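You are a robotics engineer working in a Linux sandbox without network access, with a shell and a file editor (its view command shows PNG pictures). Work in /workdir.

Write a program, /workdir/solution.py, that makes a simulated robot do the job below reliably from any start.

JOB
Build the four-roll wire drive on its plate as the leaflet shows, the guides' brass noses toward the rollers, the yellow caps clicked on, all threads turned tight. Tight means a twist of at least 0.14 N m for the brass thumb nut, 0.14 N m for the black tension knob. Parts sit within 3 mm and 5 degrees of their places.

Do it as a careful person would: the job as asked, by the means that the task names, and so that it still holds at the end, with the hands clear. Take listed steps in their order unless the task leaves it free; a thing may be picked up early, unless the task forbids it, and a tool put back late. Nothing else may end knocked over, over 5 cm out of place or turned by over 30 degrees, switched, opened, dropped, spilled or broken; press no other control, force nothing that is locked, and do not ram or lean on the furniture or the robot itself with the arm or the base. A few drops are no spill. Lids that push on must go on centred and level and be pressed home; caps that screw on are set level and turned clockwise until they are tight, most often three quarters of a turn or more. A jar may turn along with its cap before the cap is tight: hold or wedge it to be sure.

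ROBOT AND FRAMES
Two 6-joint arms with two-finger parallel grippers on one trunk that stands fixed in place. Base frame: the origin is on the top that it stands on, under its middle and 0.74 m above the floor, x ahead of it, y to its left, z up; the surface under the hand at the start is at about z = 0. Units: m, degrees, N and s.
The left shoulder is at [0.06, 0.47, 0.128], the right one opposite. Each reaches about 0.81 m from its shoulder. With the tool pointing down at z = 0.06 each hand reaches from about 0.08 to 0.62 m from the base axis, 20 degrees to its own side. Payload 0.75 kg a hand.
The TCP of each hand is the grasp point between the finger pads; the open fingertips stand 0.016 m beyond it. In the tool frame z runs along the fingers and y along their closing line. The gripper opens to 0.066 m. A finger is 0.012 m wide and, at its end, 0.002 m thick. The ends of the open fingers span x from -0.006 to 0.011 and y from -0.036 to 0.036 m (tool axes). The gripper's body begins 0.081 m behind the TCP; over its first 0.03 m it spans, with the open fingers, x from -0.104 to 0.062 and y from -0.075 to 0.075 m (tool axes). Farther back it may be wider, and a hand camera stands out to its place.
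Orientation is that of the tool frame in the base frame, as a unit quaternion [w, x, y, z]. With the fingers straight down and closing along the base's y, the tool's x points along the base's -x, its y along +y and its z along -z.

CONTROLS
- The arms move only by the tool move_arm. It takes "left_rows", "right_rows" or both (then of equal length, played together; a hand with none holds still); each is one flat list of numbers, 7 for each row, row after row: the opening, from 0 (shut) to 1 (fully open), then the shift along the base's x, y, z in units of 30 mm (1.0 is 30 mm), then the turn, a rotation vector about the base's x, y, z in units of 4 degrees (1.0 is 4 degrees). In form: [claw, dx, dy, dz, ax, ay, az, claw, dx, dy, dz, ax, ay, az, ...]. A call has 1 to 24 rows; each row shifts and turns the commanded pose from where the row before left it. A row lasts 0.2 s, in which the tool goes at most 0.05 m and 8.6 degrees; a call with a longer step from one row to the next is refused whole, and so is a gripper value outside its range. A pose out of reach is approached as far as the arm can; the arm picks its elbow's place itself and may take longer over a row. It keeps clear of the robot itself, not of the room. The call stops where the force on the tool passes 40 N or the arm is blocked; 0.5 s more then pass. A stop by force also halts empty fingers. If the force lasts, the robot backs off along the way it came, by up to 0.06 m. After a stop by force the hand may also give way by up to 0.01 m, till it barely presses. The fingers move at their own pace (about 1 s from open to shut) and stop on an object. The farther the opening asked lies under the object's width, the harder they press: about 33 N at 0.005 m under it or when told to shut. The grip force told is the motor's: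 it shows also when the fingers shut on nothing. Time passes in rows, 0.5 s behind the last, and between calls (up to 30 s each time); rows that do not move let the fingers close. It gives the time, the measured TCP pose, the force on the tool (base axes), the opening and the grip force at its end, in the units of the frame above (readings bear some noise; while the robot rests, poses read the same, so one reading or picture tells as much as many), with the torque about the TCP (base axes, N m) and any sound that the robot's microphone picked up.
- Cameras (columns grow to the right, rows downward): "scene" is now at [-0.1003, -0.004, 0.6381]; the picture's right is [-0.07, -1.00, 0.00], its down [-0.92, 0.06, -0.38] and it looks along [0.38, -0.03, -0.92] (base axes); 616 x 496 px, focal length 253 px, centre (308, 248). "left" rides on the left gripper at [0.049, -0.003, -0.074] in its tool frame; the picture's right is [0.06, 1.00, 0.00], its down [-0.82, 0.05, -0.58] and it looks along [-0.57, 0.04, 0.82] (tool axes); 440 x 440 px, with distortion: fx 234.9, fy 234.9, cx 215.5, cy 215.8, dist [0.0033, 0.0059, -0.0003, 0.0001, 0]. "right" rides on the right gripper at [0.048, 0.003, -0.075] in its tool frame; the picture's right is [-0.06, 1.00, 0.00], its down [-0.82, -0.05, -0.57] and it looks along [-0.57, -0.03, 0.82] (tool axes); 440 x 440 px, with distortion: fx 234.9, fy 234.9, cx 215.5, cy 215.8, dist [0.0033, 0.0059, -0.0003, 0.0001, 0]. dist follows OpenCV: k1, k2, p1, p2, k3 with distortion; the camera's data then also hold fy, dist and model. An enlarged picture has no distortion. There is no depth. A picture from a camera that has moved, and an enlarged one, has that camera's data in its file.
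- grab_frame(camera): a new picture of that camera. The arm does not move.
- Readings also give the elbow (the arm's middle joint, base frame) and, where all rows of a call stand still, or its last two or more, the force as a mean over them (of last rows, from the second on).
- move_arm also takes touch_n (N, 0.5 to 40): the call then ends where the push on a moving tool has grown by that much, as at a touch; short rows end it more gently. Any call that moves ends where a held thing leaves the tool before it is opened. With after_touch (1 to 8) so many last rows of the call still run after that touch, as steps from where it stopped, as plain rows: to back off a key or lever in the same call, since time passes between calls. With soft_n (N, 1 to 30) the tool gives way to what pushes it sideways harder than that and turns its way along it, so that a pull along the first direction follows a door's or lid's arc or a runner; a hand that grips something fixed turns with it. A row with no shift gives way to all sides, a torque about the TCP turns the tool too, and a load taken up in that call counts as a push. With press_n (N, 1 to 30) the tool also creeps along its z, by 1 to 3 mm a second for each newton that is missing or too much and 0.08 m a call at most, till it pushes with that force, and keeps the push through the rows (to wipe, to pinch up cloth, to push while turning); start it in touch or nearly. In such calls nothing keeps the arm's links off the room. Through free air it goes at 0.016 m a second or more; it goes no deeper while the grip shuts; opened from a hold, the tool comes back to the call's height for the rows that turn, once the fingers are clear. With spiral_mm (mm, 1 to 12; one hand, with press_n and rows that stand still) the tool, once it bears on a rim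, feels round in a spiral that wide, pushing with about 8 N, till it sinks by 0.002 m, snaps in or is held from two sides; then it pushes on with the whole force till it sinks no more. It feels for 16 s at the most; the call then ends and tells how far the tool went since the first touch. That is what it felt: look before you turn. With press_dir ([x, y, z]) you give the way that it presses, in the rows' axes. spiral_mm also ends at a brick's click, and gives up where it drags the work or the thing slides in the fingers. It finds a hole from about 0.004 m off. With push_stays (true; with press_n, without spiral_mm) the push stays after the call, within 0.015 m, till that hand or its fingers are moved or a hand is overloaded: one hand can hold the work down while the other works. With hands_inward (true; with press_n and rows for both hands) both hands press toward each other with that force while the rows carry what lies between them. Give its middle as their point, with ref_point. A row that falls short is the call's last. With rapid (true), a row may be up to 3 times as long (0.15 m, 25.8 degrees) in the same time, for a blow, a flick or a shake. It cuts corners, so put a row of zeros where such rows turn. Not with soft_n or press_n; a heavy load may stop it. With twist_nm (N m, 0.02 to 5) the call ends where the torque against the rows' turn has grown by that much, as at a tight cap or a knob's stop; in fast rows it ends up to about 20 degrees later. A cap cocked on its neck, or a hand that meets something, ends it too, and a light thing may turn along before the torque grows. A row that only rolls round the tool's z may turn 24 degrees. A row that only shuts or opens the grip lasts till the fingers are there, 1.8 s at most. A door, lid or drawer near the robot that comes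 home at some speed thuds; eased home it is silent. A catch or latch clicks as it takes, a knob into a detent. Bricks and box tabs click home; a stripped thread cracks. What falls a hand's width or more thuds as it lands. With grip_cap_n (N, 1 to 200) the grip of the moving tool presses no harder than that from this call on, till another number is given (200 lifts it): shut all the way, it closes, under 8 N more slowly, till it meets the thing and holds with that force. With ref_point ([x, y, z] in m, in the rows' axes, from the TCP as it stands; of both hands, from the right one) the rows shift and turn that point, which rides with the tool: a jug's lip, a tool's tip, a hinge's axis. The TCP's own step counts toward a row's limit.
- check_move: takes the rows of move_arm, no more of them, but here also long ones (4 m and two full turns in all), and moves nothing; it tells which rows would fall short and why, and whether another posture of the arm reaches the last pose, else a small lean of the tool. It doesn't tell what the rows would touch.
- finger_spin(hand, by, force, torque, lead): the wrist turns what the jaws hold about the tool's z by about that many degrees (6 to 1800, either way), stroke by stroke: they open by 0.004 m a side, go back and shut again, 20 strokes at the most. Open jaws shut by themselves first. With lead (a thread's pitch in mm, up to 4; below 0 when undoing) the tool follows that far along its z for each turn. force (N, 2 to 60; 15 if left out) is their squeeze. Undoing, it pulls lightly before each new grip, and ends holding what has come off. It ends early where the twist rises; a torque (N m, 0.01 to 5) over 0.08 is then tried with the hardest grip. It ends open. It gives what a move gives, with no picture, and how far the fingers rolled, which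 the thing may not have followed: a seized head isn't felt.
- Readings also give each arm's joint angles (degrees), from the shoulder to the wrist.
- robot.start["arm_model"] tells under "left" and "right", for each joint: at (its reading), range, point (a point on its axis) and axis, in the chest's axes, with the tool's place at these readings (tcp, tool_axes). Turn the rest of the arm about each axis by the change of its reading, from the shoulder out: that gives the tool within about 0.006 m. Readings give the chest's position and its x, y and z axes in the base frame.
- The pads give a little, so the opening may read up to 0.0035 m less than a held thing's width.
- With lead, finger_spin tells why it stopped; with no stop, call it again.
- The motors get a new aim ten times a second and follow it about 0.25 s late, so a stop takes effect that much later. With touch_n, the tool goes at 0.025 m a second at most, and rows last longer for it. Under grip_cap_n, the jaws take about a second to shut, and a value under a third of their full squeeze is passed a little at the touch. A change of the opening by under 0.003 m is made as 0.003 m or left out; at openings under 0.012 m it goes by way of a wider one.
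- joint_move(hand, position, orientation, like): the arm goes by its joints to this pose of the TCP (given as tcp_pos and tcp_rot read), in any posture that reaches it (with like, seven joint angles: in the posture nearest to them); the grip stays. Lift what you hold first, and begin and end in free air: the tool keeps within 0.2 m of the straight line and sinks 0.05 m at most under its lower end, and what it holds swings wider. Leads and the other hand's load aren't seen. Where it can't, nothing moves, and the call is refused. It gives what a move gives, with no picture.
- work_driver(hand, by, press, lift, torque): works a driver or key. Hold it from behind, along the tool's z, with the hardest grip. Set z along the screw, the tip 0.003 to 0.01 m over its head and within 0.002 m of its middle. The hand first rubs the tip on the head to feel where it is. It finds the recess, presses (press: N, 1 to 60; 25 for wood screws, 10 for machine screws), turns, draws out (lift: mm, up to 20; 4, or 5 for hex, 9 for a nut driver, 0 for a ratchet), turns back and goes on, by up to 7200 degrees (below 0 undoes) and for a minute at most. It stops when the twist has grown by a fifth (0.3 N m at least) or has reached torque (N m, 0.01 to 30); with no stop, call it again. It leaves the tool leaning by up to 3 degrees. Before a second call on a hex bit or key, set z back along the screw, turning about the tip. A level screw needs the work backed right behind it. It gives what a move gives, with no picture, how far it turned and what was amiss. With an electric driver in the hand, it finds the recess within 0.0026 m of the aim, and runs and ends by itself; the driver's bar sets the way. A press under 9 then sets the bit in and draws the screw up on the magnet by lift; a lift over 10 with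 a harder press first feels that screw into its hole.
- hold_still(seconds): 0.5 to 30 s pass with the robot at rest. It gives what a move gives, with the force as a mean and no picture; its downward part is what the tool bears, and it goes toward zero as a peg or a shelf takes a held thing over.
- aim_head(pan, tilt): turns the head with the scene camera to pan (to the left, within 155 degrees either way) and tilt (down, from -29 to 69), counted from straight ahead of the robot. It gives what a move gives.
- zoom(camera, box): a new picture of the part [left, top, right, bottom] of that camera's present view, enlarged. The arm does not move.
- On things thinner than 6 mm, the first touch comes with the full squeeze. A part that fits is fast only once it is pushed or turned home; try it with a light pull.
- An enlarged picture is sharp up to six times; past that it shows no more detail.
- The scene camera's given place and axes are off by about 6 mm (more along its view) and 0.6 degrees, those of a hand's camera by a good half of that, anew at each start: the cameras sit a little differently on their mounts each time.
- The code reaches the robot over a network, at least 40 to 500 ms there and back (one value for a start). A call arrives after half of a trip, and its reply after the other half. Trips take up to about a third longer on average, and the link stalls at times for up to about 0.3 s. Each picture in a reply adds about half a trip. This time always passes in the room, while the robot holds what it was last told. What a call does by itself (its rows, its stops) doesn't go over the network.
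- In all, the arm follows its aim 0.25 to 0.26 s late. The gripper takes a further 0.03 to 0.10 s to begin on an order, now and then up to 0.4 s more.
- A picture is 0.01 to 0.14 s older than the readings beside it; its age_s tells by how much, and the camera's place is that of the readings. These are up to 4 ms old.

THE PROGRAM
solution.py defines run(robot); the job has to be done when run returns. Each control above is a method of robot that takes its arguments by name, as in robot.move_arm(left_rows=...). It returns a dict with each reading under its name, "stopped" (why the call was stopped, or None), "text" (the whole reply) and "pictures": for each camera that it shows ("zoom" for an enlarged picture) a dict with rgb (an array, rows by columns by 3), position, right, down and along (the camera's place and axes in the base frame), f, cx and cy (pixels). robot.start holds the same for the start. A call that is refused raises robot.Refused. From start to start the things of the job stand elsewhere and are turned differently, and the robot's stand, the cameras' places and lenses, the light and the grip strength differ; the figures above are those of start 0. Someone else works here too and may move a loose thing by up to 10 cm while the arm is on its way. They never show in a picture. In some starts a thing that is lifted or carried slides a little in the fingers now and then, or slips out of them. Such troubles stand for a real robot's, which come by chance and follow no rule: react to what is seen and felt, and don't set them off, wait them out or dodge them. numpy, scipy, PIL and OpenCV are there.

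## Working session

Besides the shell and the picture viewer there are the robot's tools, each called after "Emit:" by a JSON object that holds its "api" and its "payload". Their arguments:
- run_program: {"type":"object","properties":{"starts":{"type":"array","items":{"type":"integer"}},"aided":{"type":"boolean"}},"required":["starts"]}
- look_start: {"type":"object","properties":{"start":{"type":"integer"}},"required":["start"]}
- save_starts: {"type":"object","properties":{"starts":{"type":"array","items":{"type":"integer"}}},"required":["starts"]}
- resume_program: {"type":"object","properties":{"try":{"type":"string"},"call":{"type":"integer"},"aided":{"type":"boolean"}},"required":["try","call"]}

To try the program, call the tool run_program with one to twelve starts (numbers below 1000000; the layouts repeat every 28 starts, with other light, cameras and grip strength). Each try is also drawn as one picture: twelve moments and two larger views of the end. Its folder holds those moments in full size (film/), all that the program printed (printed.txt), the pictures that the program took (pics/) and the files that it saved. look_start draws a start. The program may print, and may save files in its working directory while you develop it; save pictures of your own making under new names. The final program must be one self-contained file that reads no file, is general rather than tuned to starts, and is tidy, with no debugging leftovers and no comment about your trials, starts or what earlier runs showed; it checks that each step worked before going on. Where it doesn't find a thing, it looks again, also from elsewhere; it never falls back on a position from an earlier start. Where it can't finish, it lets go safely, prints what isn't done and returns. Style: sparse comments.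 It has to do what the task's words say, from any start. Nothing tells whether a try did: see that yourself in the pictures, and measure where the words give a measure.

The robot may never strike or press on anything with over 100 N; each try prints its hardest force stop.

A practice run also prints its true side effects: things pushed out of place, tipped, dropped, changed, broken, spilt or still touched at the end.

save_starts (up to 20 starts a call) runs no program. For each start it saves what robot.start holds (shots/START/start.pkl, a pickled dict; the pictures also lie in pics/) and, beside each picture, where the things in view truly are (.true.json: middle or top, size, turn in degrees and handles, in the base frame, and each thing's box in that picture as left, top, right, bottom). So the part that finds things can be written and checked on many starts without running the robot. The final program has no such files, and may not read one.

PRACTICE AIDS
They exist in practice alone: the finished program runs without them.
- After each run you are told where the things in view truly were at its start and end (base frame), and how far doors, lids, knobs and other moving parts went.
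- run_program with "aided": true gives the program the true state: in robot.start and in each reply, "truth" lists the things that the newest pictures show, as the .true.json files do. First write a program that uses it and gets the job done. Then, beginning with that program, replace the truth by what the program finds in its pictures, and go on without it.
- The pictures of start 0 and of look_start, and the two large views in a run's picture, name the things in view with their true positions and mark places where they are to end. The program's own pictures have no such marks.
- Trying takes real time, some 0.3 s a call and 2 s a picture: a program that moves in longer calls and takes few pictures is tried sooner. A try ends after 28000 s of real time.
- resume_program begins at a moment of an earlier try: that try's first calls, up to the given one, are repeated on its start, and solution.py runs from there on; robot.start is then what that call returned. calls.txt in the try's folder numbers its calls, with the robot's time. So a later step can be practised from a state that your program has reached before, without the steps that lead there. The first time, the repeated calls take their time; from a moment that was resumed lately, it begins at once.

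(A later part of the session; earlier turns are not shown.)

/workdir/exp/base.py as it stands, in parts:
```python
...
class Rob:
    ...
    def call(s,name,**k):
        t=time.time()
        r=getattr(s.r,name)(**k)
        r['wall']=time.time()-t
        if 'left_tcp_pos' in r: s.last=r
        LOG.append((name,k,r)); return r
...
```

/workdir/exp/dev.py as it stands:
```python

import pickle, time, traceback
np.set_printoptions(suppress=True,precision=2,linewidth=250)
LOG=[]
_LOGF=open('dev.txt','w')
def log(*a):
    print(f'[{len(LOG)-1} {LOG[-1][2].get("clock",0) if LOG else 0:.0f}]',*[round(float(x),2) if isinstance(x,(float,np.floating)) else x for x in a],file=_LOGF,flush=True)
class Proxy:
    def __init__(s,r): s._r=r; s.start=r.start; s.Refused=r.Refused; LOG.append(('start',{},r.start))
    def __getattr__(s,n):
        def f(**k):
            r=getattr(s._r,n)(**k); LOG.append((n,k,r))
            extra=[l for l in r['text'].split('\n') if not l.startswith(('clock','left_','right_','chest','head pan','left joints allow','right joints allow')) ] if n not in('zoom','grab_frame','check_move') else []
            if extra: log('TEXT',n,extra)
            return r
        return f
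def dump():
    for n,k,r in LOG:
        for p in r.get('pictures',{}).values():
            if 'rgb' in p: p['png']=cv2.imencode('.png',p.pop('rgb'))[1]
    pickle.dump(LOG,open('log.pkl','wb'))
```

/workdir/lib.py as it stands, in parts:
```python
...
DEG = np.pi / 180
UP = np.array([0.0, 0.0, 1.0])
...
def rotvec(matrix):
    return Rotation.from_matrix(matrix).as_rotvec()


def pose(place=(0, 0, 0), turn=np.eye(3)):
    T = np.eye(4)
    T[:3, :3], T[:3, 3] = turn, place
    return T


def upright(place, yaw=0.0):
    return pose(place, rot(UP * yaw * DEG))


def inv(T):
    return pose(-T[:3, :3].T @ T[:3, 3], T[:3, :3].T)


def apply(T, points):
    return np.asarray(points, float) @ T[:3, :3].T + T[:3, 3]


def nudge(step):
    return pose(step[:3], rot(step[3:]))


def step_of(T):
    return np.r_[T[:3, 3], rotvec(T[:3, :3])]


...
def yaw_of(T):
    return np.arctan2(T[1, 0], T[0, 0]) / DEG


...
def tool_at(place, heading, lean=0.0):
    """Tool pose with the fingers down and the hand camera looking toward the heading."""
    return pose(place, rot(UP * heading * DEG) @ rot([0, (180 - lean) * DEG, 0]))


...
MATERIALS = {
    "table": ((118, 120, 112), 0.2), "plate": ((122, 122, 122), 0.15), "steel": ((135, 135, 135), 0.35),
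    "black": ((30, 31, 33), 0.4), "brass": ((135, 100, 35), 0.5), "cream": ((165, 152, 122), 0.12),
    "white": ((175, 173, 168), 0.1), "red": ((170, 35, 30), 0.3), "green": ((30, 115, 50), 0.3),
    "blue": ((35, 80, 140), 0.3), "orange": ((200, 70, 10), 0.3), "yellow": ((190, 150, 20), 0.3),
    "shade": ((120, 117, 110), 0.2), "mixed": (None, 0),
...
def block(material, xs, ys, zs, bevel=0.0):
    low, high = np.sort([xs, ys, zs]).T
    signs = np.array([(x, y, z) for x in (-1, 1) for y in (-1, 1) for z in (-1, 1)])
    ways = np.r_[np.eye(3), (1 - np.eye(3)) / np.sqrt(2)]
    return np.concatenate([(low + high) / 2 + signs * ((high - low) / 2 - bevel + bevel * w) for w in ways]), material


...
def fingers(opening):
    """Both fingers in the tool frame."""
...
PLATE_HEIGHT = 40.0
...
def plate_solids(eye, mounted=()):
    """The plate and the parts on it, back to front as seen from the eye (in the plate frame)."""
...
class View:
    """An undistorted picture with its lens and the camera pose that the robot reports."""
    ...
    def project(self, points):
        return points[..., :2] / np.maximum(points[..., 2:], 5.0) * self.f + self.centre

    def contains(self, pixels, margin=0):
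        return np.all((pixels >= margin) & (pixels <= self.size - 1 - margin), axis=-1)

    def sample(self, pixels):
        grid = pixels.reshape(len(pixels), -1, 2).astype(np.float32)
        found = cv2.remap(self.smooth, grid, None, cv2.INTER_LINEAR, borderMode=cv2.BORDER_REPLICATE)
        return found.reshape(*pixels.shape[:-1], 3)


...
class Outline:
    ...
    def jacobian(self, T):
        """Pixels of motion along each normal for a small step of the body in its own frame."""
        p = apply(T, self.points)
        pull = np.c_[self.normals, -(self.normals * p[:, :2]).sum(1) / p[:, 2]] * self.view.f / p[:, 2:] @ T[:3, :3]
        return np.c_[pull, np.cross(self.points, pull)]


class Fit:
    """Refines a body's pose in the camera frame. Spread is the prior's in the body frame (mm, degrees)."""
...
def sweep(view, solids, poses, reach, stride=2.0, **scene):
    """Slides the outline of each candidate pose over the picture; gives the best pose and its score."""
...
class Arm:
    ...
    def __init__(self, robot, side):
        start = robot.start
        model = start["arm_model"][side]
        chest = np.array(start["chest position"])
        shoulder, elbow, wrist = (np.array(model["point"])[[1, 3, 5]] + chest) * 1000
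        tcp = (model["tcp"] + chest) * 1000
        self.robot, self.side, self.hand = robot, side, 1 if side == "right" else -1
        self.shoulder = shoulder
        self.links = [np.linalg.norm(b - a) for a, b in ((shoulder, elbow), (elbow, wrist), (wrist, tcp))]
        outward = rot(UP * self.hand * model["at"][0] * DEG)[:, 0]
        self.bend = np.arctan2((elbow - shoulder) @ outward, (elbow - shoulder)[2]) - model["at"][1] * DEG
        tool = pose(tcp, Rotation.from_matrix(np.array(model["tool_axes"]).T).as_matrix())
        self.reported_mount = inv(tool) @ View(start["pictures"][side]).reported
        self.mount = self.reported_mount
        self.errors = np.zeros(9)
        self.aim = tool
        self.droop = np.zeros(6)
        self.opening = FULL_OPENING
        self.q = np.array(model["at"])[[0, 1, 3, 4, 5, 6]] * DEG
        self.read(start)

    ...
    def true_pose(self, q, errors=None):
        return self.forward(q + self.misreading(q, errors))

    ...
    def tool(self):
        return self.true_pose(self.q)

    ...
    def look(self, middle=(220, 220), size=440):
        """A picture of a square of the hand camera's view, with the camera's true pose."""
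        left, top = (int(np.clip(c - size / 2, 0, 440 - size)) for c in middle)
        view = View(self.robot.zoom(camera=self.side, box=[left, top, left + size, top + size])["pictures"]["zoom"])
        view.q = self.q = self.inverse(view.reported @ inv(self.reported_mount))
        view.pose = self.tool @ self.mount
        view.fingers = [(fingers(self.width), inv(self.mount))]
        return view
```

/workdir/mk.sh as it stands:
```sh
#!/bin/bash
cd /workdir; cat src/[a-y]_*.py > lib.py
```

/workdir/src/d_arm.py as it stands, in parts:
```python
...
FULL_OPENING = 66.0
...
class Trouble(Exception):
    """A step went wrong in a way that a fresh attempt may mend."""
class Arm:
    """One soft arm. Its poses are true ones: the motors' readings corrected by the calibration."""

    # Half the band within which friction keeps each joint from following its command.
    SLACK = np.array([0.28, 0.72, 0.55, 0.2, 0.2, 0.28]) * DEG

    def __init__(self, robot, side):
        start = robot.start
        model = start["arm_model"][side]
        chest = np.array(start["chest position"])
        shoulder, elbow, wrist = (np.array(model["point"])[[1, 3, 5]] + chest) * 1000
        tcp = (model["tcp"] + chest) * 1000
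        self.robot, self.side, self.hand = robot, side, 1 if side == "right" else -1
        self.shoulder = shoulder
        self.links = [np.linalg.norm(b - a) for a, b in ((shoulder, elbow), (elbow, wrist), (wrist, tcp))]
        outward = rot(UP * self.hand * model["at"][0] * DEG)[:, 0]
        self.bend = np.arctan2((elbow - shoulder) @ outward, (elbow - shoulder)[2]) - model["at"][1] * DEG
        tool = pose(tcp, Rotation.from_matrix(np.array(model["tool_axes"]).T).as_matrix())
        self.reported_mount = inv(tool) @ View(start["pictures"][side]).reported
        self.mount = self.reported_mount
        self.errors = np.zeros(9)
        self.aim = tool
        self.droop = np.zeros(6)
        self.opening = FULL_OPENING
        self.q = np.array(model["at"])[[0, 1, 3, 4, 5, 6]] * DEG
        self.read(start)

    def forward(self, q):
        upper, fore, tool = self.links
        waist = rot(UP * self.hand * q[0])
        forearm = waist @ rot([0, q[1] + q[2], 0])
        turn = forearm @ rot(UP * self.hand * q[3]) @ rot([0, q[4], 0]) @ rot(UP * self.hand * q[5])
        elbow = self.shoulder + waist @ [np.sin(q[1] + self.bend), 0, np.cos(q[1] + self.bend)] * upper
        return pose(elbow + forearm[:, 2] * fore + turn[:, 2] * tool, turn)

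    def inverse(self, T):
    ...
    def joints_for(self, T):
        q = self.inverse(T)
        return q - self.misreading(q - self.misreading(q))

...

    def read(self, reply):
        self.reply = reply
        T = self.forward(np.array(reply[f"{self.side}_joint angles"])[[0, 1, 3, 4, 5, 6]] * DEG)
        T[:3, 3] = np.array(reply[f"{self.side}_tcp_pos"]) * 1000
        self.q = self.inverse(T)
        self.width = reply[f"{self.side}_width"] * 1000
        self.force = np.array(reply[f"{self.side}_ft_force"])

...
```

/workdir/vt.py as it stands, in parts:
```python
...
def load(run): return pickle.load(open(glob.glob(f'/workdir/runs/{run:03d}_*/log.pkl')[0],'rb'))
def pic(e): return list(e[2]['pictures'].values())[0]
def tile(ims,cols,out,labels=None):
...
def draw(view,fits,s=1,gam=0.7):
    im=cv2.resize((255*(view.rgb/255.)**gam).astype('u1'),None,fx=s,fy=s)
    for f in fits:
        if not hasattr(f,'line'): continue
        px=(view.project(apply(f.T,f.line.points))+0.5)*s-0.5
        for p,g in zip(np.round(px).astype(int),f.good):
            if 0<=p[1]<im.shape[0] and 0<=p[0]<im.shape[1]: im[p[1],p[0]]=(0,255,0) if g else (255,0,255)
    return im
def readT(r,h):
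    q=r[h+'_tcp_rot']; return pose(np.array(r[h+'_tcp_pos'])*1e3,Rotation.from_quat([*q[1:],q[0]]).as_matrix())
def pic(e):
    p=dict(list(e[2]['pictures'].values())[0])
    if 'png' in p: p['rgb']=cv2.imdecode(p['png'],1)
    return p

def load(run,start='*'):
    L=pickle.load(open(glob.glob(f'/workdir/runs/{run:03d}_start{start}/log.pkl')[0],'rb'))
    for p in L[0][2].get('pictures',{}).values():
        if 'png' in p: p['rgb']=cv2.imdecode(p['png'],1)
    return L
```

View /workdir/runs/007_start0/film.png

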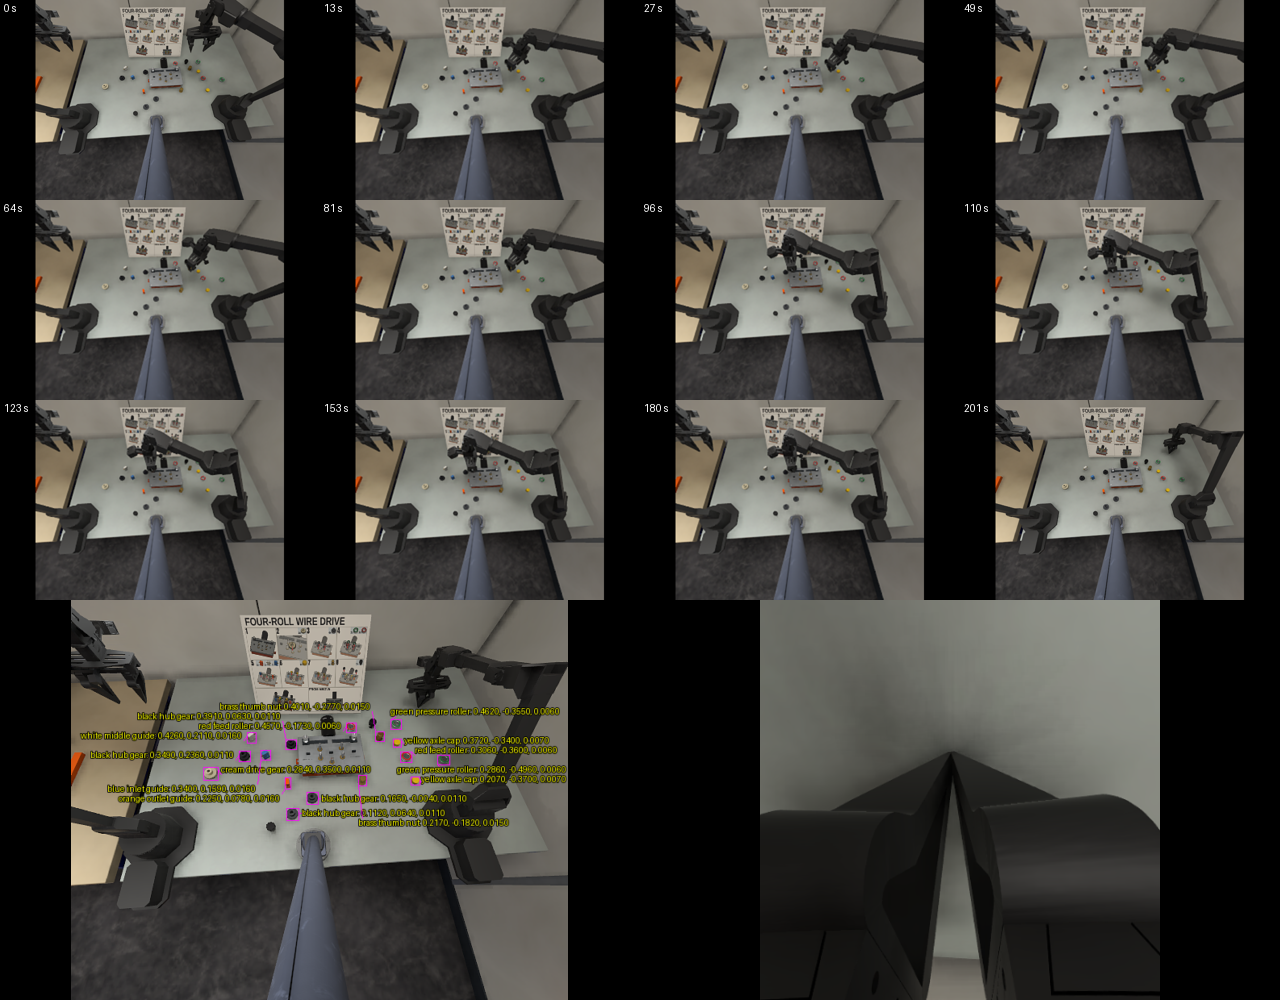

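```bash
cd /workdir && cat > t8.py <<'E'
from vt import *
import time
def from_above(view,camera,height,xs,ys):
    x,y=np.meshgrid(xs,ys,indexing='ij')
    px=view.project(apply(inv(camera),np.dstack([x,y,np.full(x.shape,height)])))
    return view.sample(px),view.contains(px,2)
def find_plate(view):
    xs,ys=np.arange(0,640,2.),np.arange(-420,420,2.)
    image,_=from_above(view,view.reported,PLATE_HEIGHT+3,xs,ys)
    image=np.log(image+20); image-=cv2.GaussianBlur(image,(0,0),8)
    best=(-1,)
    for yaw in range(-180,180,3):
        pattern=np.full((140,140,3),122,np.float32)
        for corners,material in plate_solids(UP):
            if material in('black','brass'):
                hull=cv2.convexHull(np.round((apply(upright((140,140,0),yaw),corners)[:,1::-1])*4).astype(np.int32))
                cv2.fillConvexPoly(pattern,hull,MATERIALS[material][0],shift=3)
        pattern=np.log(pattern+20); pattern-=cv2.GaussianBlur(pattern,(0,0),8)
        _,score,_,(j,i)=cv2.minMaxLoc(cv2.matchTemplate(image,pattern,cv2.TM_CCORR))
        best=max(best,(score/(pattern**2).sum(),xs[i]+140,ys[j]+140,yaw))
    return best
ims=[]
for s in(1,2,3):
    L=load(6,s); v=View(pic(L[4])); t=time.time(); b=find_plate(v); print(b,time.time()-t)
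    P=upright((b[1],b[2],40),b[3]); T=inv(v.reported)@P
    f=Fit(v,plate_solids(inv(T)[:3,3]),T,[5,5,8,.6,.6,3]); print(f.support,f.count,step_of(inv(T)@f.T))
    ims.append(draw(v,[f]))
tile(ims,3,'a')
E
python t8.py
```

```text
(np.float32(0.53963995), np.float64(318.0), np.float64(114.0), 0) 1.77980637550354
0.9886363636363636 174 [ 3.64  2.22 -1.96 -0.   -0.01  0.01]
(np.float32(0.49416307), np.float64(216.0), np.float64(20.0), 0) 1.6800329685211182
0.9939393939393939 164 [ 1.65  0.47  0.7  -0.   -0.    0.  ]
(np.float32(0.52362204), np.float64(268.0), np.float64(10.0), 0) 1.5740766525268555
0.9931506849315068 145 [-4.56  0.28  8.58 -0.   -0.01  0.01]
```

View /workdir/v/a.png

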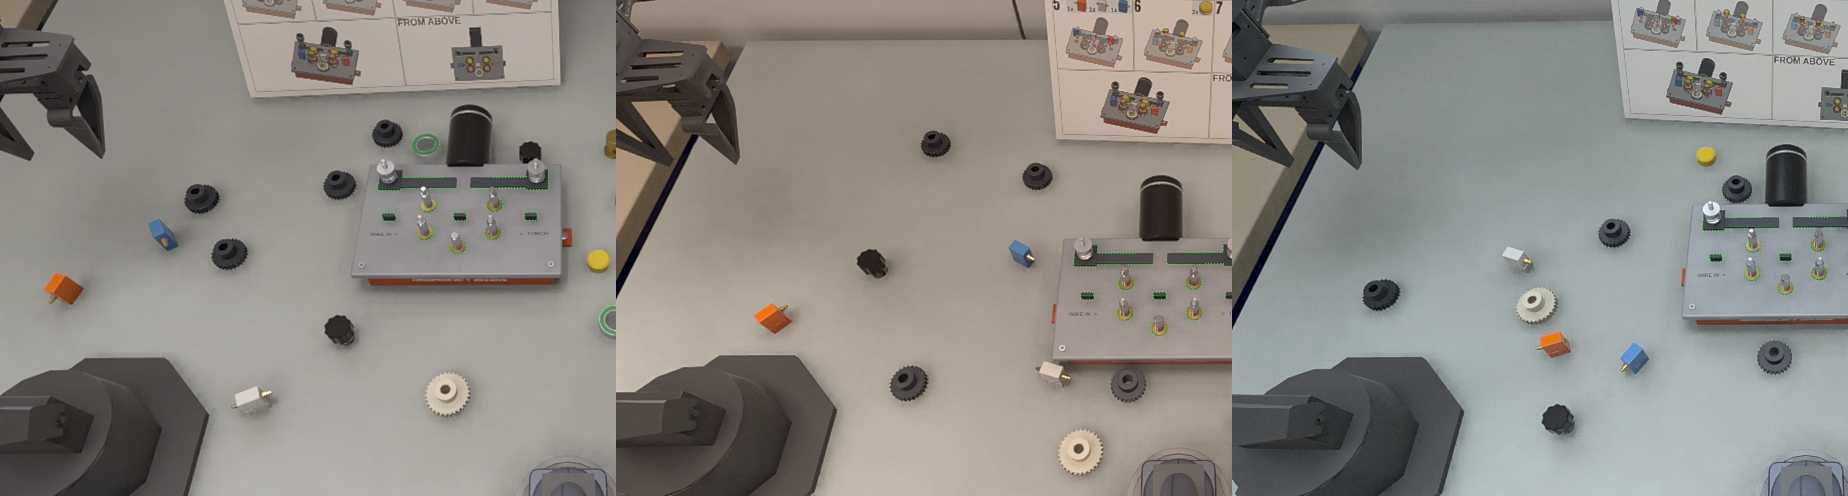

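```bash
cd /workdir && python - <<'E'
s=open('src/d_arm.py').read()
a=s.index('    def read(self, reply):')
head=s[:a].replace('''    # Half the band within which friction keeps each joint from following its command.
    SLACK = np.array([0.28, 0.72, 0.55, 0.2, 0.2, 0.28]) * DEG

''','').replace("        self.droop = np.zeros(6)\n","        self.learnt_lags = np.zeros((2, 6))\n").replace('''        self.q = np.array(model["at"])[[0, 1, 3, 4, 5, 6]] * DEG\n''','')
tail='''    def jacobian(self, q, point=(0, 0, 0)):
        here = apply(self.forward(q), point)
        return np.array([apply(self.forward(q + step), point) - here for step in 1e-5 * np.eye(6)]).T / 1e-5

    def lags(self, q):
        """Where friction and weight leave each joint beside its command: after turning down, and up."""
        load = np.hypot(*(self.forward(q)[:2, 3] - self.shoulder[:2])) / 500
        droop = np.array([0, 1.2 * load, 0.45, 0, 0, 0])
        slack = np.array([0.28, 0.3 + 0.42 * load, 0.45, 0.12, 0.15, 0.28])
        return np.array([droop + slack, droop - slack]) * DEG + self.learnt_lags

    def read(self, reply):
        self.reply = reply
        q = np.array(reply[f"{self.side}_joint angles"])[[0, 1, 3, 4, 5, 6]] * DEG
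        tcp = np.array(reply[f"{self.side}_tcp_pos"]) * 1000
        self.q = q + np.linalg.pinv(self.jacobian(q)) @ (tcp - self.forward(q)[:3, 3])
        self.width = reply[f"{self.side}_width"] * 1000
        self.force = np.array(reply[f"{self.side}_ft_force"])

    def send(self, commands, **options):
        """Plays joint commands as rows, cutting up those that are too long for one."""
        rows = []
        for q in commands:
            T = self.forward(q)
            shift, turn = T[:3, 3] - self.aim[:3, 3], rotvec(T[:3, :3] @ self.aim[:3, :3].T) / DEG
            pieces = int(max(np.linalg.norm(shift) / 49, np.linalg.norm(turn) / 8.5)) + 1
            rows += [[self.opening / FULL_OPENING, *shift / 30 / pieces, *turn / 4 / pieces]] * pieces
            self.aim = T
        for batch in np.array_split(rows, (len(rows) + 23) // 24):
            self.read(self.robot.move_arm(**{f"{self.side}_rows": batch.ravel().tolist()}, **options))
            if self.reply["stopped"]:
                self.aim = self.forward(self.q)
                raise Trouble(f"the {self.side} arm was stopped: {self.reply['stopped']}")

    def follow(self, path, **options):
        """Leads the joints along a path in free air, each command ahead by its lag, and relaxes them at the end."""
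        commands, way, before = [], np.zeros(6), self.q
        for q in path:
            moving = np.abs(q - before) > 0.03 * DEG
            way, before = np.where(moving, np.sign(q - before), way), np.where(moving, q, before)
            down, up = self.lags(q)
            commands.append(q - (down + up) / 2 + way * (down - up) / 2)
        self.send(commands + 2 * commands[-1:] + [q - (down + up) / 2], **options)
        self.learnt_lags += 0.6 * np.clip(self.q - q, -0.3 * DEG, 0.3 * DEG) * [way < 0, way > 0]
        self.learnt_lags = np.clip(self.learnt_lags, -0.5 * DEG, 0.5 * DEG)
        log('   follow', self.side, len(path), 'q', (self.q / DEG).round(0), 'way', way, 'lag', (self.q - commands[-1]) / DEG, 'dq', (self.q - q) / DEG, 'err', self.forward(self.q)[:3, 3] - self.forward(q)[:3, 3]) #D

    def glide(self, *poses, speed=42.0):
        """Moves by the joints through the poses at so many mm a row, slowing down at the end."""
        path, start = [], self.q
        for goal in poses:
            end = self.joints_for(goal)
            knots = [self.forward(start + (end - start) * share) for share in np.linspace(0, 1, 7)]
            steps = np.array([step_of(inv(a) @ b) for a, b in zip(knots, knots[1:])]).reshape(6, 2, 3)
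            count = int((np.linalg.norm(steps, axis=2) * 6 / [speed, 7.5 * DEG]).max()) + 1
            path += [start + (end - start) * share for share in np.arange(1, count + 1) / count]
            stride, start = (end - start) / count, end
        self.follow(path[:-1] + [end - 0.25 * stride, end])

    def inch(self, shift, point=(0, 0, 0), spin=0.0):
        """Shifts a point of the tool a little, by the shoulder and the free-running wrist alone."""
        step = np.zeros(6)
        step[[1, 3, 4]] = np.linalg.solve(self.jacobian(self.q, point)[:, [1, 3, 4]], shift)
        if abs(shift[2]) < 0.5:
            step[1] = 0
        step[5] = -self.hand * spin * DEG
        self.follow([self.q + step])

    def jump(self, T):
        """Goes by the joints to a pose in free air, which also makes the command known exactly."""
        self.aim = self.forward(self.joints_for(T))
        x, y, z, w = Rotation.from_matrix(self.aim[:3, :3]).as_quat()
        self.read(self.robot.joint_move(hand=self.side, position=(self.aim[:3, 3] / 1000).tolist(),
                                        orientation=[w, x, y, z]))

    def grip(self, opening):
        self.opening = opening
        self.send([self.inverse(self.aim)])

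    def look(self, middle=(220, 220), size=440):
        """A picture of a square of the hand camera's view, with the camera's true pose."""
        left, top = (int(np.clip(c - size / 2, 0, 440 - size)) for c in middle)
        reply = self.robot.zoom(camera=self.side, box=[left, top, left + size, top + size])
        view = View(reply["pictures"]["zoom"])
        view.q = self.q
        view.pose = self.tool @ self.mount
        view.fingers = [(fingers(self.width), inv(self.mount))]
        return view


'''
open('src/d_arm.py','w').write(head+tail)
E
python - <<'E'
import sys; sys.path.insert(0,'/workdir')
from vt import *
L=load(6,1); r=L[4][2]; print({k:v for k,v in r.items() if k!='pictures'}); print(repr(pic(L[4])['position'].tolist()),pic(L[4])['right'].tolist())
L=load(5); 
class R: start=L[0][2]
A={s:Arm(R,s) for s in('left','right')}
last=None
for e in L:
    if e[0]=='zoom' and e[1]['camera']!='scene':
        s=e[1]['camera']; T=View(pic(e)).reported@inv(A[s].reported_mount); E=readT(last,s)
        print(s,T[:3,3]-E[:3,3],rotvec(T[:3,:3]@E[:3,:3].T)/DEG, pic(e)['position'].tolist())
    elif 'left_tcp_pos' in e[2]: last=e[2]; print(e[0])
E
```

```text
{'stopped': None, 'text': '2.25 times; it has an f, cx and cy of its own', '2.25 times; it has an f, cx and cy of its own': '', 'truth': [{'name': 'cream drive gear', 'centre': [0.122, 0.124, 0.011], 'size': [0.043, 0.043, 0.022], 'yaw': -84.0, 'tilt': 0, 'foot_top_z': [0.0, 0.022]}, {'name': 'black hub gear', 'centre': [0.39, 0.281, 0.011], 'size': [0.036, 0.036, 0.022], 'yaw': 113.0, 'tilt': 0, 'foot_top_z': [0.0, 0.022]}, {'name': 'red feed roller', 'centre': [0.45, -0.25, 0.006], 'size': [0.037, 0.037, 0.012], 'yaw': -172.0, 'tilt': 0, 'foot_top_z': [0.0, 0.012]}, {'name': 'black hub gear', 'centre': [0.292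, 0.393, 0.011], 'size': [0.036, 0.036, 0.022], 'yaw': -112.0, 'tilt': 0, 'foot_top_z': [0.0, 0.022]}, {'name': 'red feed roller', 'centre': [0.367, -0.079, 0.006], 'size': [0.037, 0.037, 0.012], 'yaw': -2.0, 'tilt': 0, 'foot_top_z': [0.0, 0.012]}, {'name': 'black hub gear', 'centre': [0.472, 0.232, 0.011], 'size': [0.036, 0.036, 0.022], 'yaw': 90.0, 'tilt': 0, 'foot_top_z': [0.0, 0.022]}, {'name': 'green pressure roller', 'centre': [0.45, 0.179, 0.006], 'size': [0.037, 0.037, 0.012], 'yaw': 2.0, 'tilt': 0, 'foot_top_z': [0.0, 0.012]}, {'name': 'black hub gear', 'centre': [0.37, 0.447, 0.011], 'size': [0.036, 0.036, 0.022], 'yaw': -28.0, 'tilt': 0, 'foot_top_z': [0.0, 0.022]}, {'name': 'green pressure roller', 'centre': [0.203, -0.053, 0.006], 'size': [0.037, 0.037, 0.012], 'yaw': 151.0, 'tilt': 0, 'foot_top_z': [0.0, 0.012]}, {'name': 'blue inlet guide', 'centre': [0.308, 0.468, 0.016], 'size': [0.032, 0.014, 0.032], 'yaw': -148.0, 'tilt': 0, 'foot_top_z': [0.0, 0.032]}, {'name': 'white middle guide', 'centre': [0.112, 0.319, 0.016], 'size': [0.041, 0.014, 0.032], 'yaw': 113.0, 'tilt': 0, 'foot_top_z': [0.0, 0.032]}, {'name': 'orange outlet guide', 'centre': [0.237, 0.562, 0.016], 'size': [0.032, 0.014, 0.032], 'yaw': -15.0, 'tilt': 0, 'foot_top_z': [0.0, 0.032]}, {'name': 'brass thumb nut', 'centre': [0.404, -0.169, 0.015], 'size': [0.027, 0.027, 0.029], 'yaw': 90.0, 'tilt': 0, 'foot_top_z': [0.0, 0.029]}, {'name': 'brass thumb nut', 'centre': [0.447, -0.063, 0.015], 'size': [0.027, 0.027, 0.029], 'yaw': -62.0, 'tilt': 0, 'foot_top_z': [0.0, 0.029]}, {'name': 'yellow axle cap', 'centre': [0.201, -0.111, 0.007], 'size': [0.026, 0.026, 0.013], 'yaw': 82.0, 'tilt': 0, 'foot_top_z': [0.0, 0.013]}, {'name': 'yellow axle cap', 'centre': [0.28, -0.037, 0.007], 'size': [0.026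, 0.026, 0.013], 'yaw': -51.0, 'tilt': 0, 'foot_top_z': [0.0, 0.013]}]}
[-0.0905, 0.0, 0.6465] [0.0007, -1.0, 0.0]
start
move_arm
move_arm
move_arm
left [-0.07 -0.13 -0.27] [-0.05 -0.07  0.08] [0.2272, 0.4262, 0.2884]
left [-0.08 -0.13 -0.27] [-0.05 -0.07  0.08] [0.2272, 0.4262, 0.2884]
move_arm
left [ 0.06 -0.08 -0.32] [-0.05 -0.07 -0.04] [0.227, 0.4263, 0.2884]
left [ 0.05 -0.08 -0.32] [-0.05 -0.06 -0.04] [0.227, 0.4263, 0.2884]
move_arm
left [ 0.19 -0.38 -0.01] [-0.02  0.02  0.07] [0.2269, 0.4263, 0.2883]
left [ 0.19 -0.38 -0.11] [-0.02  0.02  0.07] [0.2269, 0.4263, 0.2882]
move_arm
left [ 0.15 -0.39 -0.09] [-0.02 -0.02  0.06] [0.2268, 0.4263, 0.2881]
left [ 0.14 -0.39 -0.09] [-0.02 -0.01  0.06] [0.2268, 0.4263, 0.2881]
move_arm
left [ 0.22 -0.34 -0.03] [0.01 0.07 0.06] [0.2266, 0.4264, 0.2881]
left [ 0.21 -0.34 -0.13] [0.01 0.07 0.06] [0.2266, 0.4264, 0.288]
move_arm
move_arm
right [ 0.32 -0.17  0.35] [ 0.    0.06 -0.02] [0.2309, -0.4235, 0.2885]
right [ 0.32 -0.18  0.35] [-0.    0.06 -0.02] [0.2309, -0.4235, 0.2885]
move_arm
right [ 0.32 -0.12  0.21] [-0.   -0.05 -0.05] [0.231, -0.4245, 0.2888]
right [ 0.32 -0.12  0.21] [-0.   -0.05 -0.05] [0.231, -0.4245, 0.2888]
move_arm
right [ 0.33 -0.1   0.22] [-0.01  0.05 -0.06] [0.2309, -0.4246, 0.2888]
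right [ 0.34 -0.1   0.22] [-0.01  0.04 -0.07] [0.2309, -0.4246, 0.2888]
move_arm
right [ 0.36 -0.08  0.13] [ 0.01  0.03 -0.07] [0.2309, -0.4246, 0.2888]
right [ 0.36 -0.08  0.13] [ 0.01  0.03 -0.07] [0.2309, -0.4246, 0.2888]
move_arm
right [ 0.29 -0.17  0.13] [ 0.02  0.01 -0.08] [0.2308, -0.4247, 0.2888]
right [ 0.29 -0.17  0.13] [ 0.02  0.01 -0.08] [0.2308, -0.4247, 0.2888]
move_arm
move_arm
move_arm
left [-0.61 -0.43  0.08] [0.   0.12 0.05] [0.2373, 0.3747, 0.152]
left [-0.62 -0.43  0.07] [0.   0.13 0.05] [0.2373, 0.3747, 0.152]
move_arm
left [-0.65 -0.18  0.72] [ 0.01  0.08 -0.07] [0.1711, 0.4109, 0.0921]
left [-0.65 -0.18  0.71] [ 0.01  0.08 -0.07] [0.1711, 0.4109, 0.0921]
move_arm
move_arm
move_arm
left [-0.15 -0.46 -0.17] [-0.01  0.05 -0.02] [0.3073, 0.2686, 0.1521]
left [-0.26 -0.46 -0.18] [-0.01  0.05 -0.02] [0.3072, 0.2686, 0.1521]
move_arm
left [-0.44 -0.35  0.33] [-0.09  0.1  -0.04] [0.249, 0.3154, 0.089]
left [-0.45 -0.26  0.33] [-0.09  0.1  -0.04] [0.249, 0.3155, 0.089]
move_arm
move_arm
move_arm
left [-1.94 -0.07  0.14] [ 0.04  0.05 -0.04] [0.461, 0.2462, 0.1505]
left [-1.95 -0.06  0.04] [ 0.05  0.06 -0.03] [0.461, 0.2462, 0.1504]
move_arm
left [-1.47  0.28  0.67] [-0.06  0.14 -0.03] [0.5168, 0.2964, 0.0871]
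left [-1.47  0.28  0.67] [-0.07  0.14 -0.03] [0.5168, 0.2964, 0.0871]
move_arm
move_arm
move_arm
left [0.42 0.3  0.24] [-0.03 -0.03 -0.01] [0.2936, 0.1401, 0.1508]
left [0.31 0.3  0.24] [-0.02 -0.02 -0.01] [0.2935, 0.1401, 0.1508]
move_arm
left [-0.12  0.29  0.65] [-0.05 -0.01 -0.08] [0.2221, 0.1143, 0.0893]
left [-0.22  0.3   0.65] [-0.04 -0.01 -0.08] [0.222, 0.1143, 0.0893]
move_arm
move_arm
move_arm
left [-0.82 -0.57  0.12] [-0.03  0.04 -0.06] [0.2129, 0.1282, 0.1508]
left [-0.83 -0.56  0.01] [-0.02  0.04 -0.07] [0.2129, 0.1282, 0.1507]
move_arm
left [-1.17 -0.23  0.59] [-0.05  0.05 -0.07] [0.1975, 0.2019, 0.0881]
left [-1.17 -0.12  0.58] [-0.05  0.05 -0.07] [0.1975, 0.202, 0.0881]
move_arm
move_arm
move_arm
move_arm
right [-0.04 -0.02  0.05] [ 0.04 -0.08 -0.03] [0.2372, -0.4936, 0.1559]
right [-0.05 -0.02 -0.05] [ 0.04 -0.07 -0.02] [0.2372, -0.4936, 0.1558]
move_arm
right [-0.41 -0.44 -0.06] [-0.03 -0.1  -0.2 ] [0.1609, -0.4936, 0.0968]
right [-0.51 -0.45 -0.16] [-0.04 -0.1  -0.2 ] [0.1608, -0.4936, 0.0967]
move_arm
move_arm
move_arm
right [ 0.56 -0.25 -0.26] [0.09 0.03 0.01] [0.267, -0.39, 0.1563]
right [ 0.55 -0.25 -0.26] [0.1  0.04 0.01] [0.267, -0.39, 0.1563]
move_arm
right [ 0.18 -0.14 -0.42] [ 0.06 -0.08 -0.11] [0.2079, -0.4372, 0.0945]
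right [ 0.19 -0.14 -0.53] [ 0.06 -0.07 -0.11] [0.2079, -0.4372, 0.0944]
move_arm
move_arm
move_arm
right [ 0.79 -0.08 -0.12] [ 0.02 -0.02 -0.01] [0.3523, -0.3849, 0.1536]
right [ 0.78 -0.09 -0.23] [ 0.01 -0.01 -0.01] [0.3523, -0.3849, 0.1535]
move_arm
right [ 0.59 -0.47 -0.32] [ 0.04 -0.09 -0.14] [0.3272, -0.4556, 0.0949]
right [ 0.59 -0.47 -0.33] [ 0.04 -0.08 -0.14] [0.3272, -0.4556, 0.0949]
move_arm
move_arm
move_arm
right [ 0.71 -0.16  0.05] [-0.05 -0.01  0.02] [0.1927, -0.2227, 0.1557]
right [ 0.72 -0.17 -0.05] [-0.05 -0.01  0.02] [0.1927, -0.2227, 0.1556]
move_arm
right [ 0.54 -0.32 -0.43] [ 0.06 -0.05 -0.01] [0.1526, -0.2902, 0.0933]
right [ 0.55 -0.32 -0.43] [ 0.06 -0.04 -0.02] [0.1526, -0.2902, 0.0933]
move_arm
move_arm
move_arm
right [ 0.85 -0.11 -0.17] [ 0.06 -0.    0.  ] [0.4627, -0.3072, 0.1522]
right [ 0.69 -0.23 -0.38] [0.04 0.04 0.  ] [0.4626, -0.3073, 0.152]
move_arm
right [ 1.01 -0.33 -0.2 ] [ 0.04  0.01 -0.09] [0.4766, -0.3843, 0.0932]
right [ 1.01 -0.33 -0.28] [ 0.06  0.02 -0.09] [0.4766, -0.3843, 0.0931]
move_arm
move_arm
move_arm
left [-1.43 -0.1   0.43] [0.03 0.01 0.01] [0.2185, 0.1498, 0.1805]
move_arm
left [-1.07  0.01  0.72] [ 0.05  0.08 -0.12] [0.2184, 0.15, 0.18]
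left [-1.07  0.01  0.71] [ 0.06  0.08 -0.12] [0.2184, 0.15, 0.18]
```

```bash
cd /workdir && python - <<'E'
s=open('src/d_arm.py').read()
s=s.replace('''        view.q = self.q
''','''        view.q = self.q = self.inverse(view.reported @ inv(self.reported_mount))
''')
s=s.replace('''    def jacobian(self, q, point''','''    def bearing(self, place):
        """Direction and distance of a place from the shoulder, seen from above."""
        x, y = np.asarray(place)[:2] - self.shoulder[:2]
        return np.arctan2(y, x) / DEG, np.hypot(x, y)

    def out_at(self, direction, distance, height):
        return np.r_[self.shoulder[:2] + distance * np.array([np.cos(direction * DEG), np.sin(direction * DEG)]), height]

    def jacobian(self, q, point''')
s=s.replace("load = np.hypot(*(self.forward(q)[:2, 3] - self.shoulder[:2])) / 500","load = self.bearing(self.forward(q)[:, 3])[1] / 500")
s=s.replace("        self.aim = tool\n","        self.aim = tool\n        self.park = tool_at((300, shoulder[1], 200), 0)\n")
open('src/d_arm.py','w').write(s)
E
cat > src/e_calib.py <<'E'
# ---------------------------------------------------------------- calibration

UNITS = np.array([1, 1, 1, DEG, DEG, DEG])


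class Sighting:
    """A fitted pose in a hand camera's frame, weighted by the fit's and the readings' uncertainty."""

    def __init__(self, arm, view, fit):
        R, t = fit.T[:3, :3], fit.T[:3, 3]
        carry = np.block([[R, np.cross(t, R.T).T], [np.zeros((3, 3)), R]])
        spread = carry @ np.linalg.inv(fit.information) @ carry.T + np.diag((UNITS * ([0.25] * 3 + [0.08] * 3)) ** 2)
        self.arm, self.q, self.T = arm, view.q, fit.T
        self.weight = np.linalg.cholesky(np.linalg.inv(spread)).T

    def miss(self, expected):
        return self.weight @ step_of(expected @ inv(self.T))


class Calibration:
    """Solves for the joints' errors, the cameras' mounts and the plate's place from what the hands saw."""

    ARM_SPREAD = np.array([2, 2, 2, 3, 3, 3, 0.15, 0.15, 0.3, 5, 5, 5, 0.35, 0.35, 0.35])
    PLATE_SPREAD = np.array([8, 8, 0.3, 0.8])

    def __init__(self, arms, plate):
        self.arms, self.plate, self.first_plate = arms, plate, plate
        self.of_fingers, self.of_plate = [], []
        self.x = np.zeros(34)

    def adopt(self, x):
        for arm, part in zip(self.arms, x[:30].reshape(2, 15)):
            arm.errors, arm.mount = part[:9], arm.reported_mount @ nudge(part[9:] * UNITS)
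        self.plate = self.first_plate @ upright(x[30:33], x[33])

    def misses(self, x):
        self.adopt(x)
        return np.concatenate([x / np.r_[self.ARM_SPREAD, self.ARM_SPREAD, self.PLATE_SPREAD],
                               *(s.miss(inv(s.arm.mount)) for s in self.of_fingers),
                               *(s.miss(inv(s.arm.true_pose(s.q) @ s.arm.mount) @ self.plate) for s in self.of_plate)])

    def solve(self):
        self.x = least_squares(self.misses, self.x, loss="soft_l1", f_scale=3, max_nfev=15, ftol=1e-3).x
        self.adopt(self.x)

    def see_fingers(self, arm, view):
        solids, T = view.fingers[0]
        start, _ = sweep(view, solids, [pose((0, 0, depth)) @ T for depth in (-8, -4, 0, 4, 8)], 36, 3)
        fit = Fit(view, solids, start, [5, 5, 5, 0.1, 0.1, 0.1], (8, 5, 3, 2, 2))
        log('fingers', arm.side, fit.support, fit.count, step_of(fit.T @ arm.reported_mount) / UNITS) #D
        if fit.support > 0.5 and fit.count > 40:
            self.of_fingers.append(Sighting(arm, view, fit))
            self.solve()
            return True
        return False


E
cat > src/f_bench.py <<'E'
# ---------------------------------------------------------------- the bench

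def from_above(view, camera, height, xs, ys):
    """The picture laid out on a level plane, rows along x and columns along y."""
    x, y = np.meshgrid(xs, ys, indexing="ij")
    return view.sample(view.project(apply(inv(camera), np.dstack([x, y, np.full(x.shape, height)]))))


def spot_plate(view):
    """The plate's rough pose, by matching the pattern of its bars, tenons and washers."""
    def detail(image):
        image = np.log(image + 20)
        return image - cv2.GaussianBlur(image, (0, 0), 8)

    xs, ys = np.arange(0, 640, 2.0), np.arange(-420, 420, 2.0)
    image = detail(from_above(view, view.reported, PLATE_HEIGHT + 3, xs, ys))
    marks = [(corners, MATERIALS[m][0]) for corners, m in plate_solids(UP) if m in ("black", "brass")]
    matches = []
    for yaw in range(-180, 180, 4):
        pattern = np.full((140, 140, 3), MATERIALS["plate"][0], np.float32)
        for corners, colour in marks:
            cells = apply(upright((140, 140, 0), yaw), corners)[:, 1::-1] / 2
            cv2.fillConvexPoly(pattern, cv2.convexHull(np.round(cells * 8).astype(np.int32)), colour, shift=3)
        _, score, _, (j, i) = cv2.minMaxLoc(cv2.matchTemplate(image, detail(pattern), cv2.TM_CCORR))
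        matches.append((score, xs[i] + 140, ys[j] + 140, yaw))
    _, x, y, yaw = max(matches)
    return upright((x, y, PLATE_HEIGHT), yaw)


class Bench:
    """What is known of the plate, the loose parts and the leaflet, and the looking that keeps it up to date."""

    def __init__(self, robot):
        self.robot = robot
        self.arms = [Arm(robot, side) for side in ("left", "right")]
        self.lens = View(robot.start["pictures"]["scene"])
        self.mounted = []
        self.calibration = None

    @property
    def plate(self):
        return self.calibration.plate

    def overlook(self, middle, width):
        """A picture from the scene camera; middle and width are in focal lengths from its axis."""
        half = self.lens.size / self.lens.size[0] * min(width * self.lens.f, self.lens.size[0]) / 2
        middle = np.clip(self.lens.centre + np.array(middle) * self.lens.f, half, self.lens.size - half)
        box = np.round(np.r_[middle - half, middle + half]).astype(int).tolist()
        return View(self.robot.zoom(camera="scene", box=box)["pictures"]["zoom"])

    def find_plate(self):
        for pan, tilt in ((0, 60), (0, 52), (15, 60), (-15, 60)):
            self.robot.aim_head(pan=pan, tilt=tilt)
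            wide = self.overlook((0, 0.08), 1.12)
            T = inv(wide.reported) @ spot_plate(wide)
            close = self.overlook(T[:2, 3] / T[2, 3], 300 / T[2, 3])
            fit = Fit(close, plate_solids(inv(T)[:3, 3]), T, [6, 6, 8, 0.6, 0.6, 3], (16, 10, 6, 3, 2))
            log('plate', fit.support, fit.count, step_of(close.reported @ fit.T) / UNITS) #D
            if fit.support > 0.6 and fit.count > 150:
                seen = close.reported @ fit.T
                self.plate_from_head = fit.T
                self.calibration = Calibration(self.arms, upright((*seen[:2, 3], PLATE_HEIGHT), yaw_of(seen)))
                return
        raise Trouble("the plate was not found")

    def see_plate(self, view, rough=False, before=()):
        """Fits the plate in a hand camera's picture; None if too little of it shows."""
        T = inv(view.pose) @ self.plate
        solids = plate_solids(inv(T)[:3, 3], self.mounted)
        before = [*view.fingers, *before]
        if rough:
            guesses = [T @ upright((0, 0, dz), yaw) for dz in (-14, 0, 14) for yaw in range(-9, 10, 3)]
            T, _ = sweep(view, solids, guesses, view.f * 0.22, 3, before=before)
            fit = Fit(view, solids, T, [10, 10, 10, 5, 5, 5], (10, 8, 6, 4, 2.5, 2), before=before)
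        else:
            fit = Fit(view, solids, T, [3, 3, 3, 1, 1, 1], (5, 3, 2), before=before)
        log('see plate', fit.support, fit.count, step_of(inv(self.plate) @ view.pose @ fit.T) / UNITS) #D
        return fit if fit.support > 0.65 and fit.count > 60 else None

    def calibrate(self, arm):
        """Looks at the fingers, then at the plate from several sides."""
        direction, distance = arm.bearing(self.plate[:3, 3])
        near = min(distance - 40, 520)
        stations = [(0, distance - 260, 170, 0, 15), (8, near, 150, -70, 0), (0, near - 50, 140, 0, 0),
                    (-8, near, 150, 70, 0), (0, near - 100, 170, 25, 0), (0, near - 100, 150, -25, 10)]
        fingers_seen = self.calibration.see_fingers(arm, arm.look())
        plate_seen = 0
        arm.opening = 30
        for aside, out, height, heading, lean in stations:
            arm.glide(tool_at(arm.out_at(direction + aside, out, height), direction + heading, lean))
            view = arm.look()
            if fingers_seen < 2:
                fingers_seen += self.calibration.see_fingers(arm, view)
            fit = self.see_plate(view, rough=True)
            if fit:
                plate_seen += 1
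                self.calibration.of_plate.append(Sighting(arm, view, fit))
                self.calibration.solve()
                log('calib', self.calibration.x) #D
            if plate_seen >= 4 and fingers_seen:
                return
            arm.opening = FULL_OPENING
        raise Trouble(f"the {arm.side} hand camera could not be calibrated")


E
cat > exp/e6.py <<'E'
def run(robot):
    robot=Proxy(robot)
    try:
        b=Bench(robot)
        for a in b.arms: a.jump(a.park)
        b.find_plate()
        for m in(-0.52,0.52): b.overlook((m,0.08),1.12)
        for a in b.arms:
            b.calibrate(a)
            if TEST:
                T=a.tool; b.overlook(apply(inv(b.plate@inv(b.plate_from_head)),T[:3,3]+[0,0,90])[:2]/550,0.6)
                for d in((0,0,-8),(1,0,0),(-.5,1,0),(0,-.6,-3),(0.4,0.3,-2),(0,0,3)):
                    p=a.tool[:3,3]; a.inch(np.array(d,float)); log('inch',d,a.tool[:3,3]-p-d)
            a.glide(a.park)
        log(b.plate[:3,3],yaw_of(b.plate)); log(b.calibration.misses(b.calibration.x)[34:].reshape(-1,6))
    except Exception: log(traceback.format_exc())
    finally: dump()
E
./mk.sh; (cat lib.py exp/dev.py exp/e6.py; echo TEST=1) > solution.py
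```

```text
(no output)
```

Emit:
{"api": "run_program", "payload": {"starts": [0,1], "aided": true}}

```text
start 0: the program ran to its end; ended at 72 s after 45 calls; force stops 0; side effects: none; picture: runs/008_start0/film.png
truly, at the start (base frame, m): cream drive gear middle [0.284, 0.35, 0.011], turned 120.0 degrees; black hub gear middle [0.349, 0.236, 0.011], turned 141.0 degrees; red feed roller middle [0.457, -0.173, 0.006], turned 170.0 degrees; black hub gear middle [0.165, -0.004, 0.011], turned -100.0 degrees; red feed roller middle [0.306, -0.36, 0.006], turned 38.0 degrees; black hub gear middle [0.391, 0.063, 0.011], turned -35.0 degrees; green pressure roller middle [0.286, -0.496, 0.006], turned -139.0 degrees; black hub gear middle [0.112, 0.064, 0.011], turned -41.0 degrees; green pressure roller middle [0.462, -0.355, 0.006], turned -104.0 degrees; blue inlet guide middle [0.34, 0.159, 0.016], turned 124.0 degrees; white middle guide middle [0.426, 0.211, 0.016], turned -50.0 degrees; orange outlet guide middle [0.225, 0.078, 0.016], turned -172.0 degrees; brass thumb nut middle [0.401, -0.277, 0.015], turned -102.0 degrees; brass thumb nut middle [0.217, -0.182, 0.015], turned 89.0 degrees; yellow axle cap middle [0.207, -0.37, 0.007], turned 125.0 degrees; yellow axle cap middle [0.372, -0.34, 0.007], turned 112.0 degrees
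truly, at the end (base frame, m): cream drive gear middle [0.284, 0.35, 0.011], turned 120.0 degrees; black hub gear middle [0.349, 0.236, 0.011], turned 141.0 degrees; red feed roller middle [0.457, -0.173, 0.006], turned 170.0 degrees; black hub gear middle [0.165, -0.004, 0.011], turned -100.0 degrees; red feed roller middle [0.306, -0.36, 0.006], turned 38.0 degrees; black hub gear middle [0.391, 0.063, 0.011], turned -35.0 degrees; green pressure roller middle [0.286, -0.496, 0.006], turned -139.0 degrees; black hub gear middle [0.112, 0.064, 0.011], turned -41.0 degrees; green pressure roller middle [0.462, -0.355, 0.006], turned -104.0 degrees; blue inlet guide middle [0.34, 0.159, 0.016], turned 124.0 degrees; white middle guide middle [0.426, 0.211, 0.016], turned -50.0 degrees; orange outlet guide middle [0.225, 0.078, 0.016], turned -172.0 degrees; brass thumb nut middle [0.401, -0.277, 0.015], turned -102.0 degrees; brass thumb nut middle [0.217, -0.182, 0.015], turned 89.0 degrees; yellow axle cap middle [0.207, -0.37, 0.007], turned 125.0 degrees; yellow axle cap middle [0.372, -0.34, 0.007], turned 112.0 degrees

start 1: the program ran to its end; ended at 78 s after 45 calls; force stops 0; side effects: none; picture: runs/008_start1/film.png
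truly, at the start (base frame, m): cream drive gear middle [0.122, 0.124, 0.011], turned -84.0 degrees; black hub gear middle [0.39, 0.281, 0.011], turned 113.0 degrees; red feed roller middle [0.45, -0.25, 0.006], turned -172.0 degrees; black hub gear middle [0.292, 0.393, 0.011], turned -112.0 degrees; red feed roller middle [0.367, -0.079, 0.006], turned -2.0 degrees; black hub gear middle [0.472, 0.232, 0.011], turned 90.0 degrees; green pressure roller middle [0.45, 0.179, 0.006], turned 2.0 degrees; black hub gear middle [0.37, 0.447, 0.011], turned -28.0 degrees; green pressure roller middle [0.203, -0.053, 0.006], turned 151.0 degrees; blue inlet guide middle [0.308, 0.468, 0.016], turned -148.0 degrees; white middle guide middle [0.112, 0.319, 0.016], turned 113.0 degrees; orange outlet guide middle [0.237, 0.562, 0.016], turned -15.0 degrees; brass thumb nut middle [0.404, -0.169, 0.015], turned 90.0 degrees; brass thumb nut middle [0.447, -0.063, 0.015], turned -62.0 degrees; yellow axle cap middle [0.201, -0.111, 0.007], turned 82.0 degrees; yellow axle cap middle [0.28, -0.037, 0.007], turned -51.0 degrees
truly, at the end (base frame, m): cream drive gear middle [0.122, 0.124, 0.011], turned -84.0 degrees; black hub gear middle [0.39, 0.281, 0.011], turned 113.0 degrees; red feed roller middle [0.45, -0.25, 0.006], turned -172.0 degrees; black hub gear middle [0.292, 0.393, 0.011], turned -112.0 degrees; red feed roller middle [0.367, -0.079, 0.006], turned -2.0 degrees; black hub gear middle [0.472, 0.232, 0.011], turned 90.0 degrees; green pressure roller middle [0.45, 0.179, 0.006], turned 2.0 degrees; black hub gear middle [0.37, 0.447, 0.011], turned -28.0 degrees; green pressure roller middle [0.203, -0.053, 0.006], turned 151.0 degrees; blue inlet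 guide middle [0.308, 0.468, 0.016], turned -148.0 degrees; white middle guide middle [0.112, 0.319, 0.016], turned 113.0 degrees; orange outlet guide middle [0.237, 0.562, 0.016], turned -15.0 degrees; brass thumb nut middle [0.404, -0.169, 0.015], turned 90.0 degrees; brass thumb nut middle [0.447, -0.063, 0.015], turned -62.0 degrees; yellow axle cap middle [0.201, -0.111, 0.007], turned 82.0 degrees; yellow axle cap middle [0.28, -0.037, 0.007], turned -51.0 degrees
```

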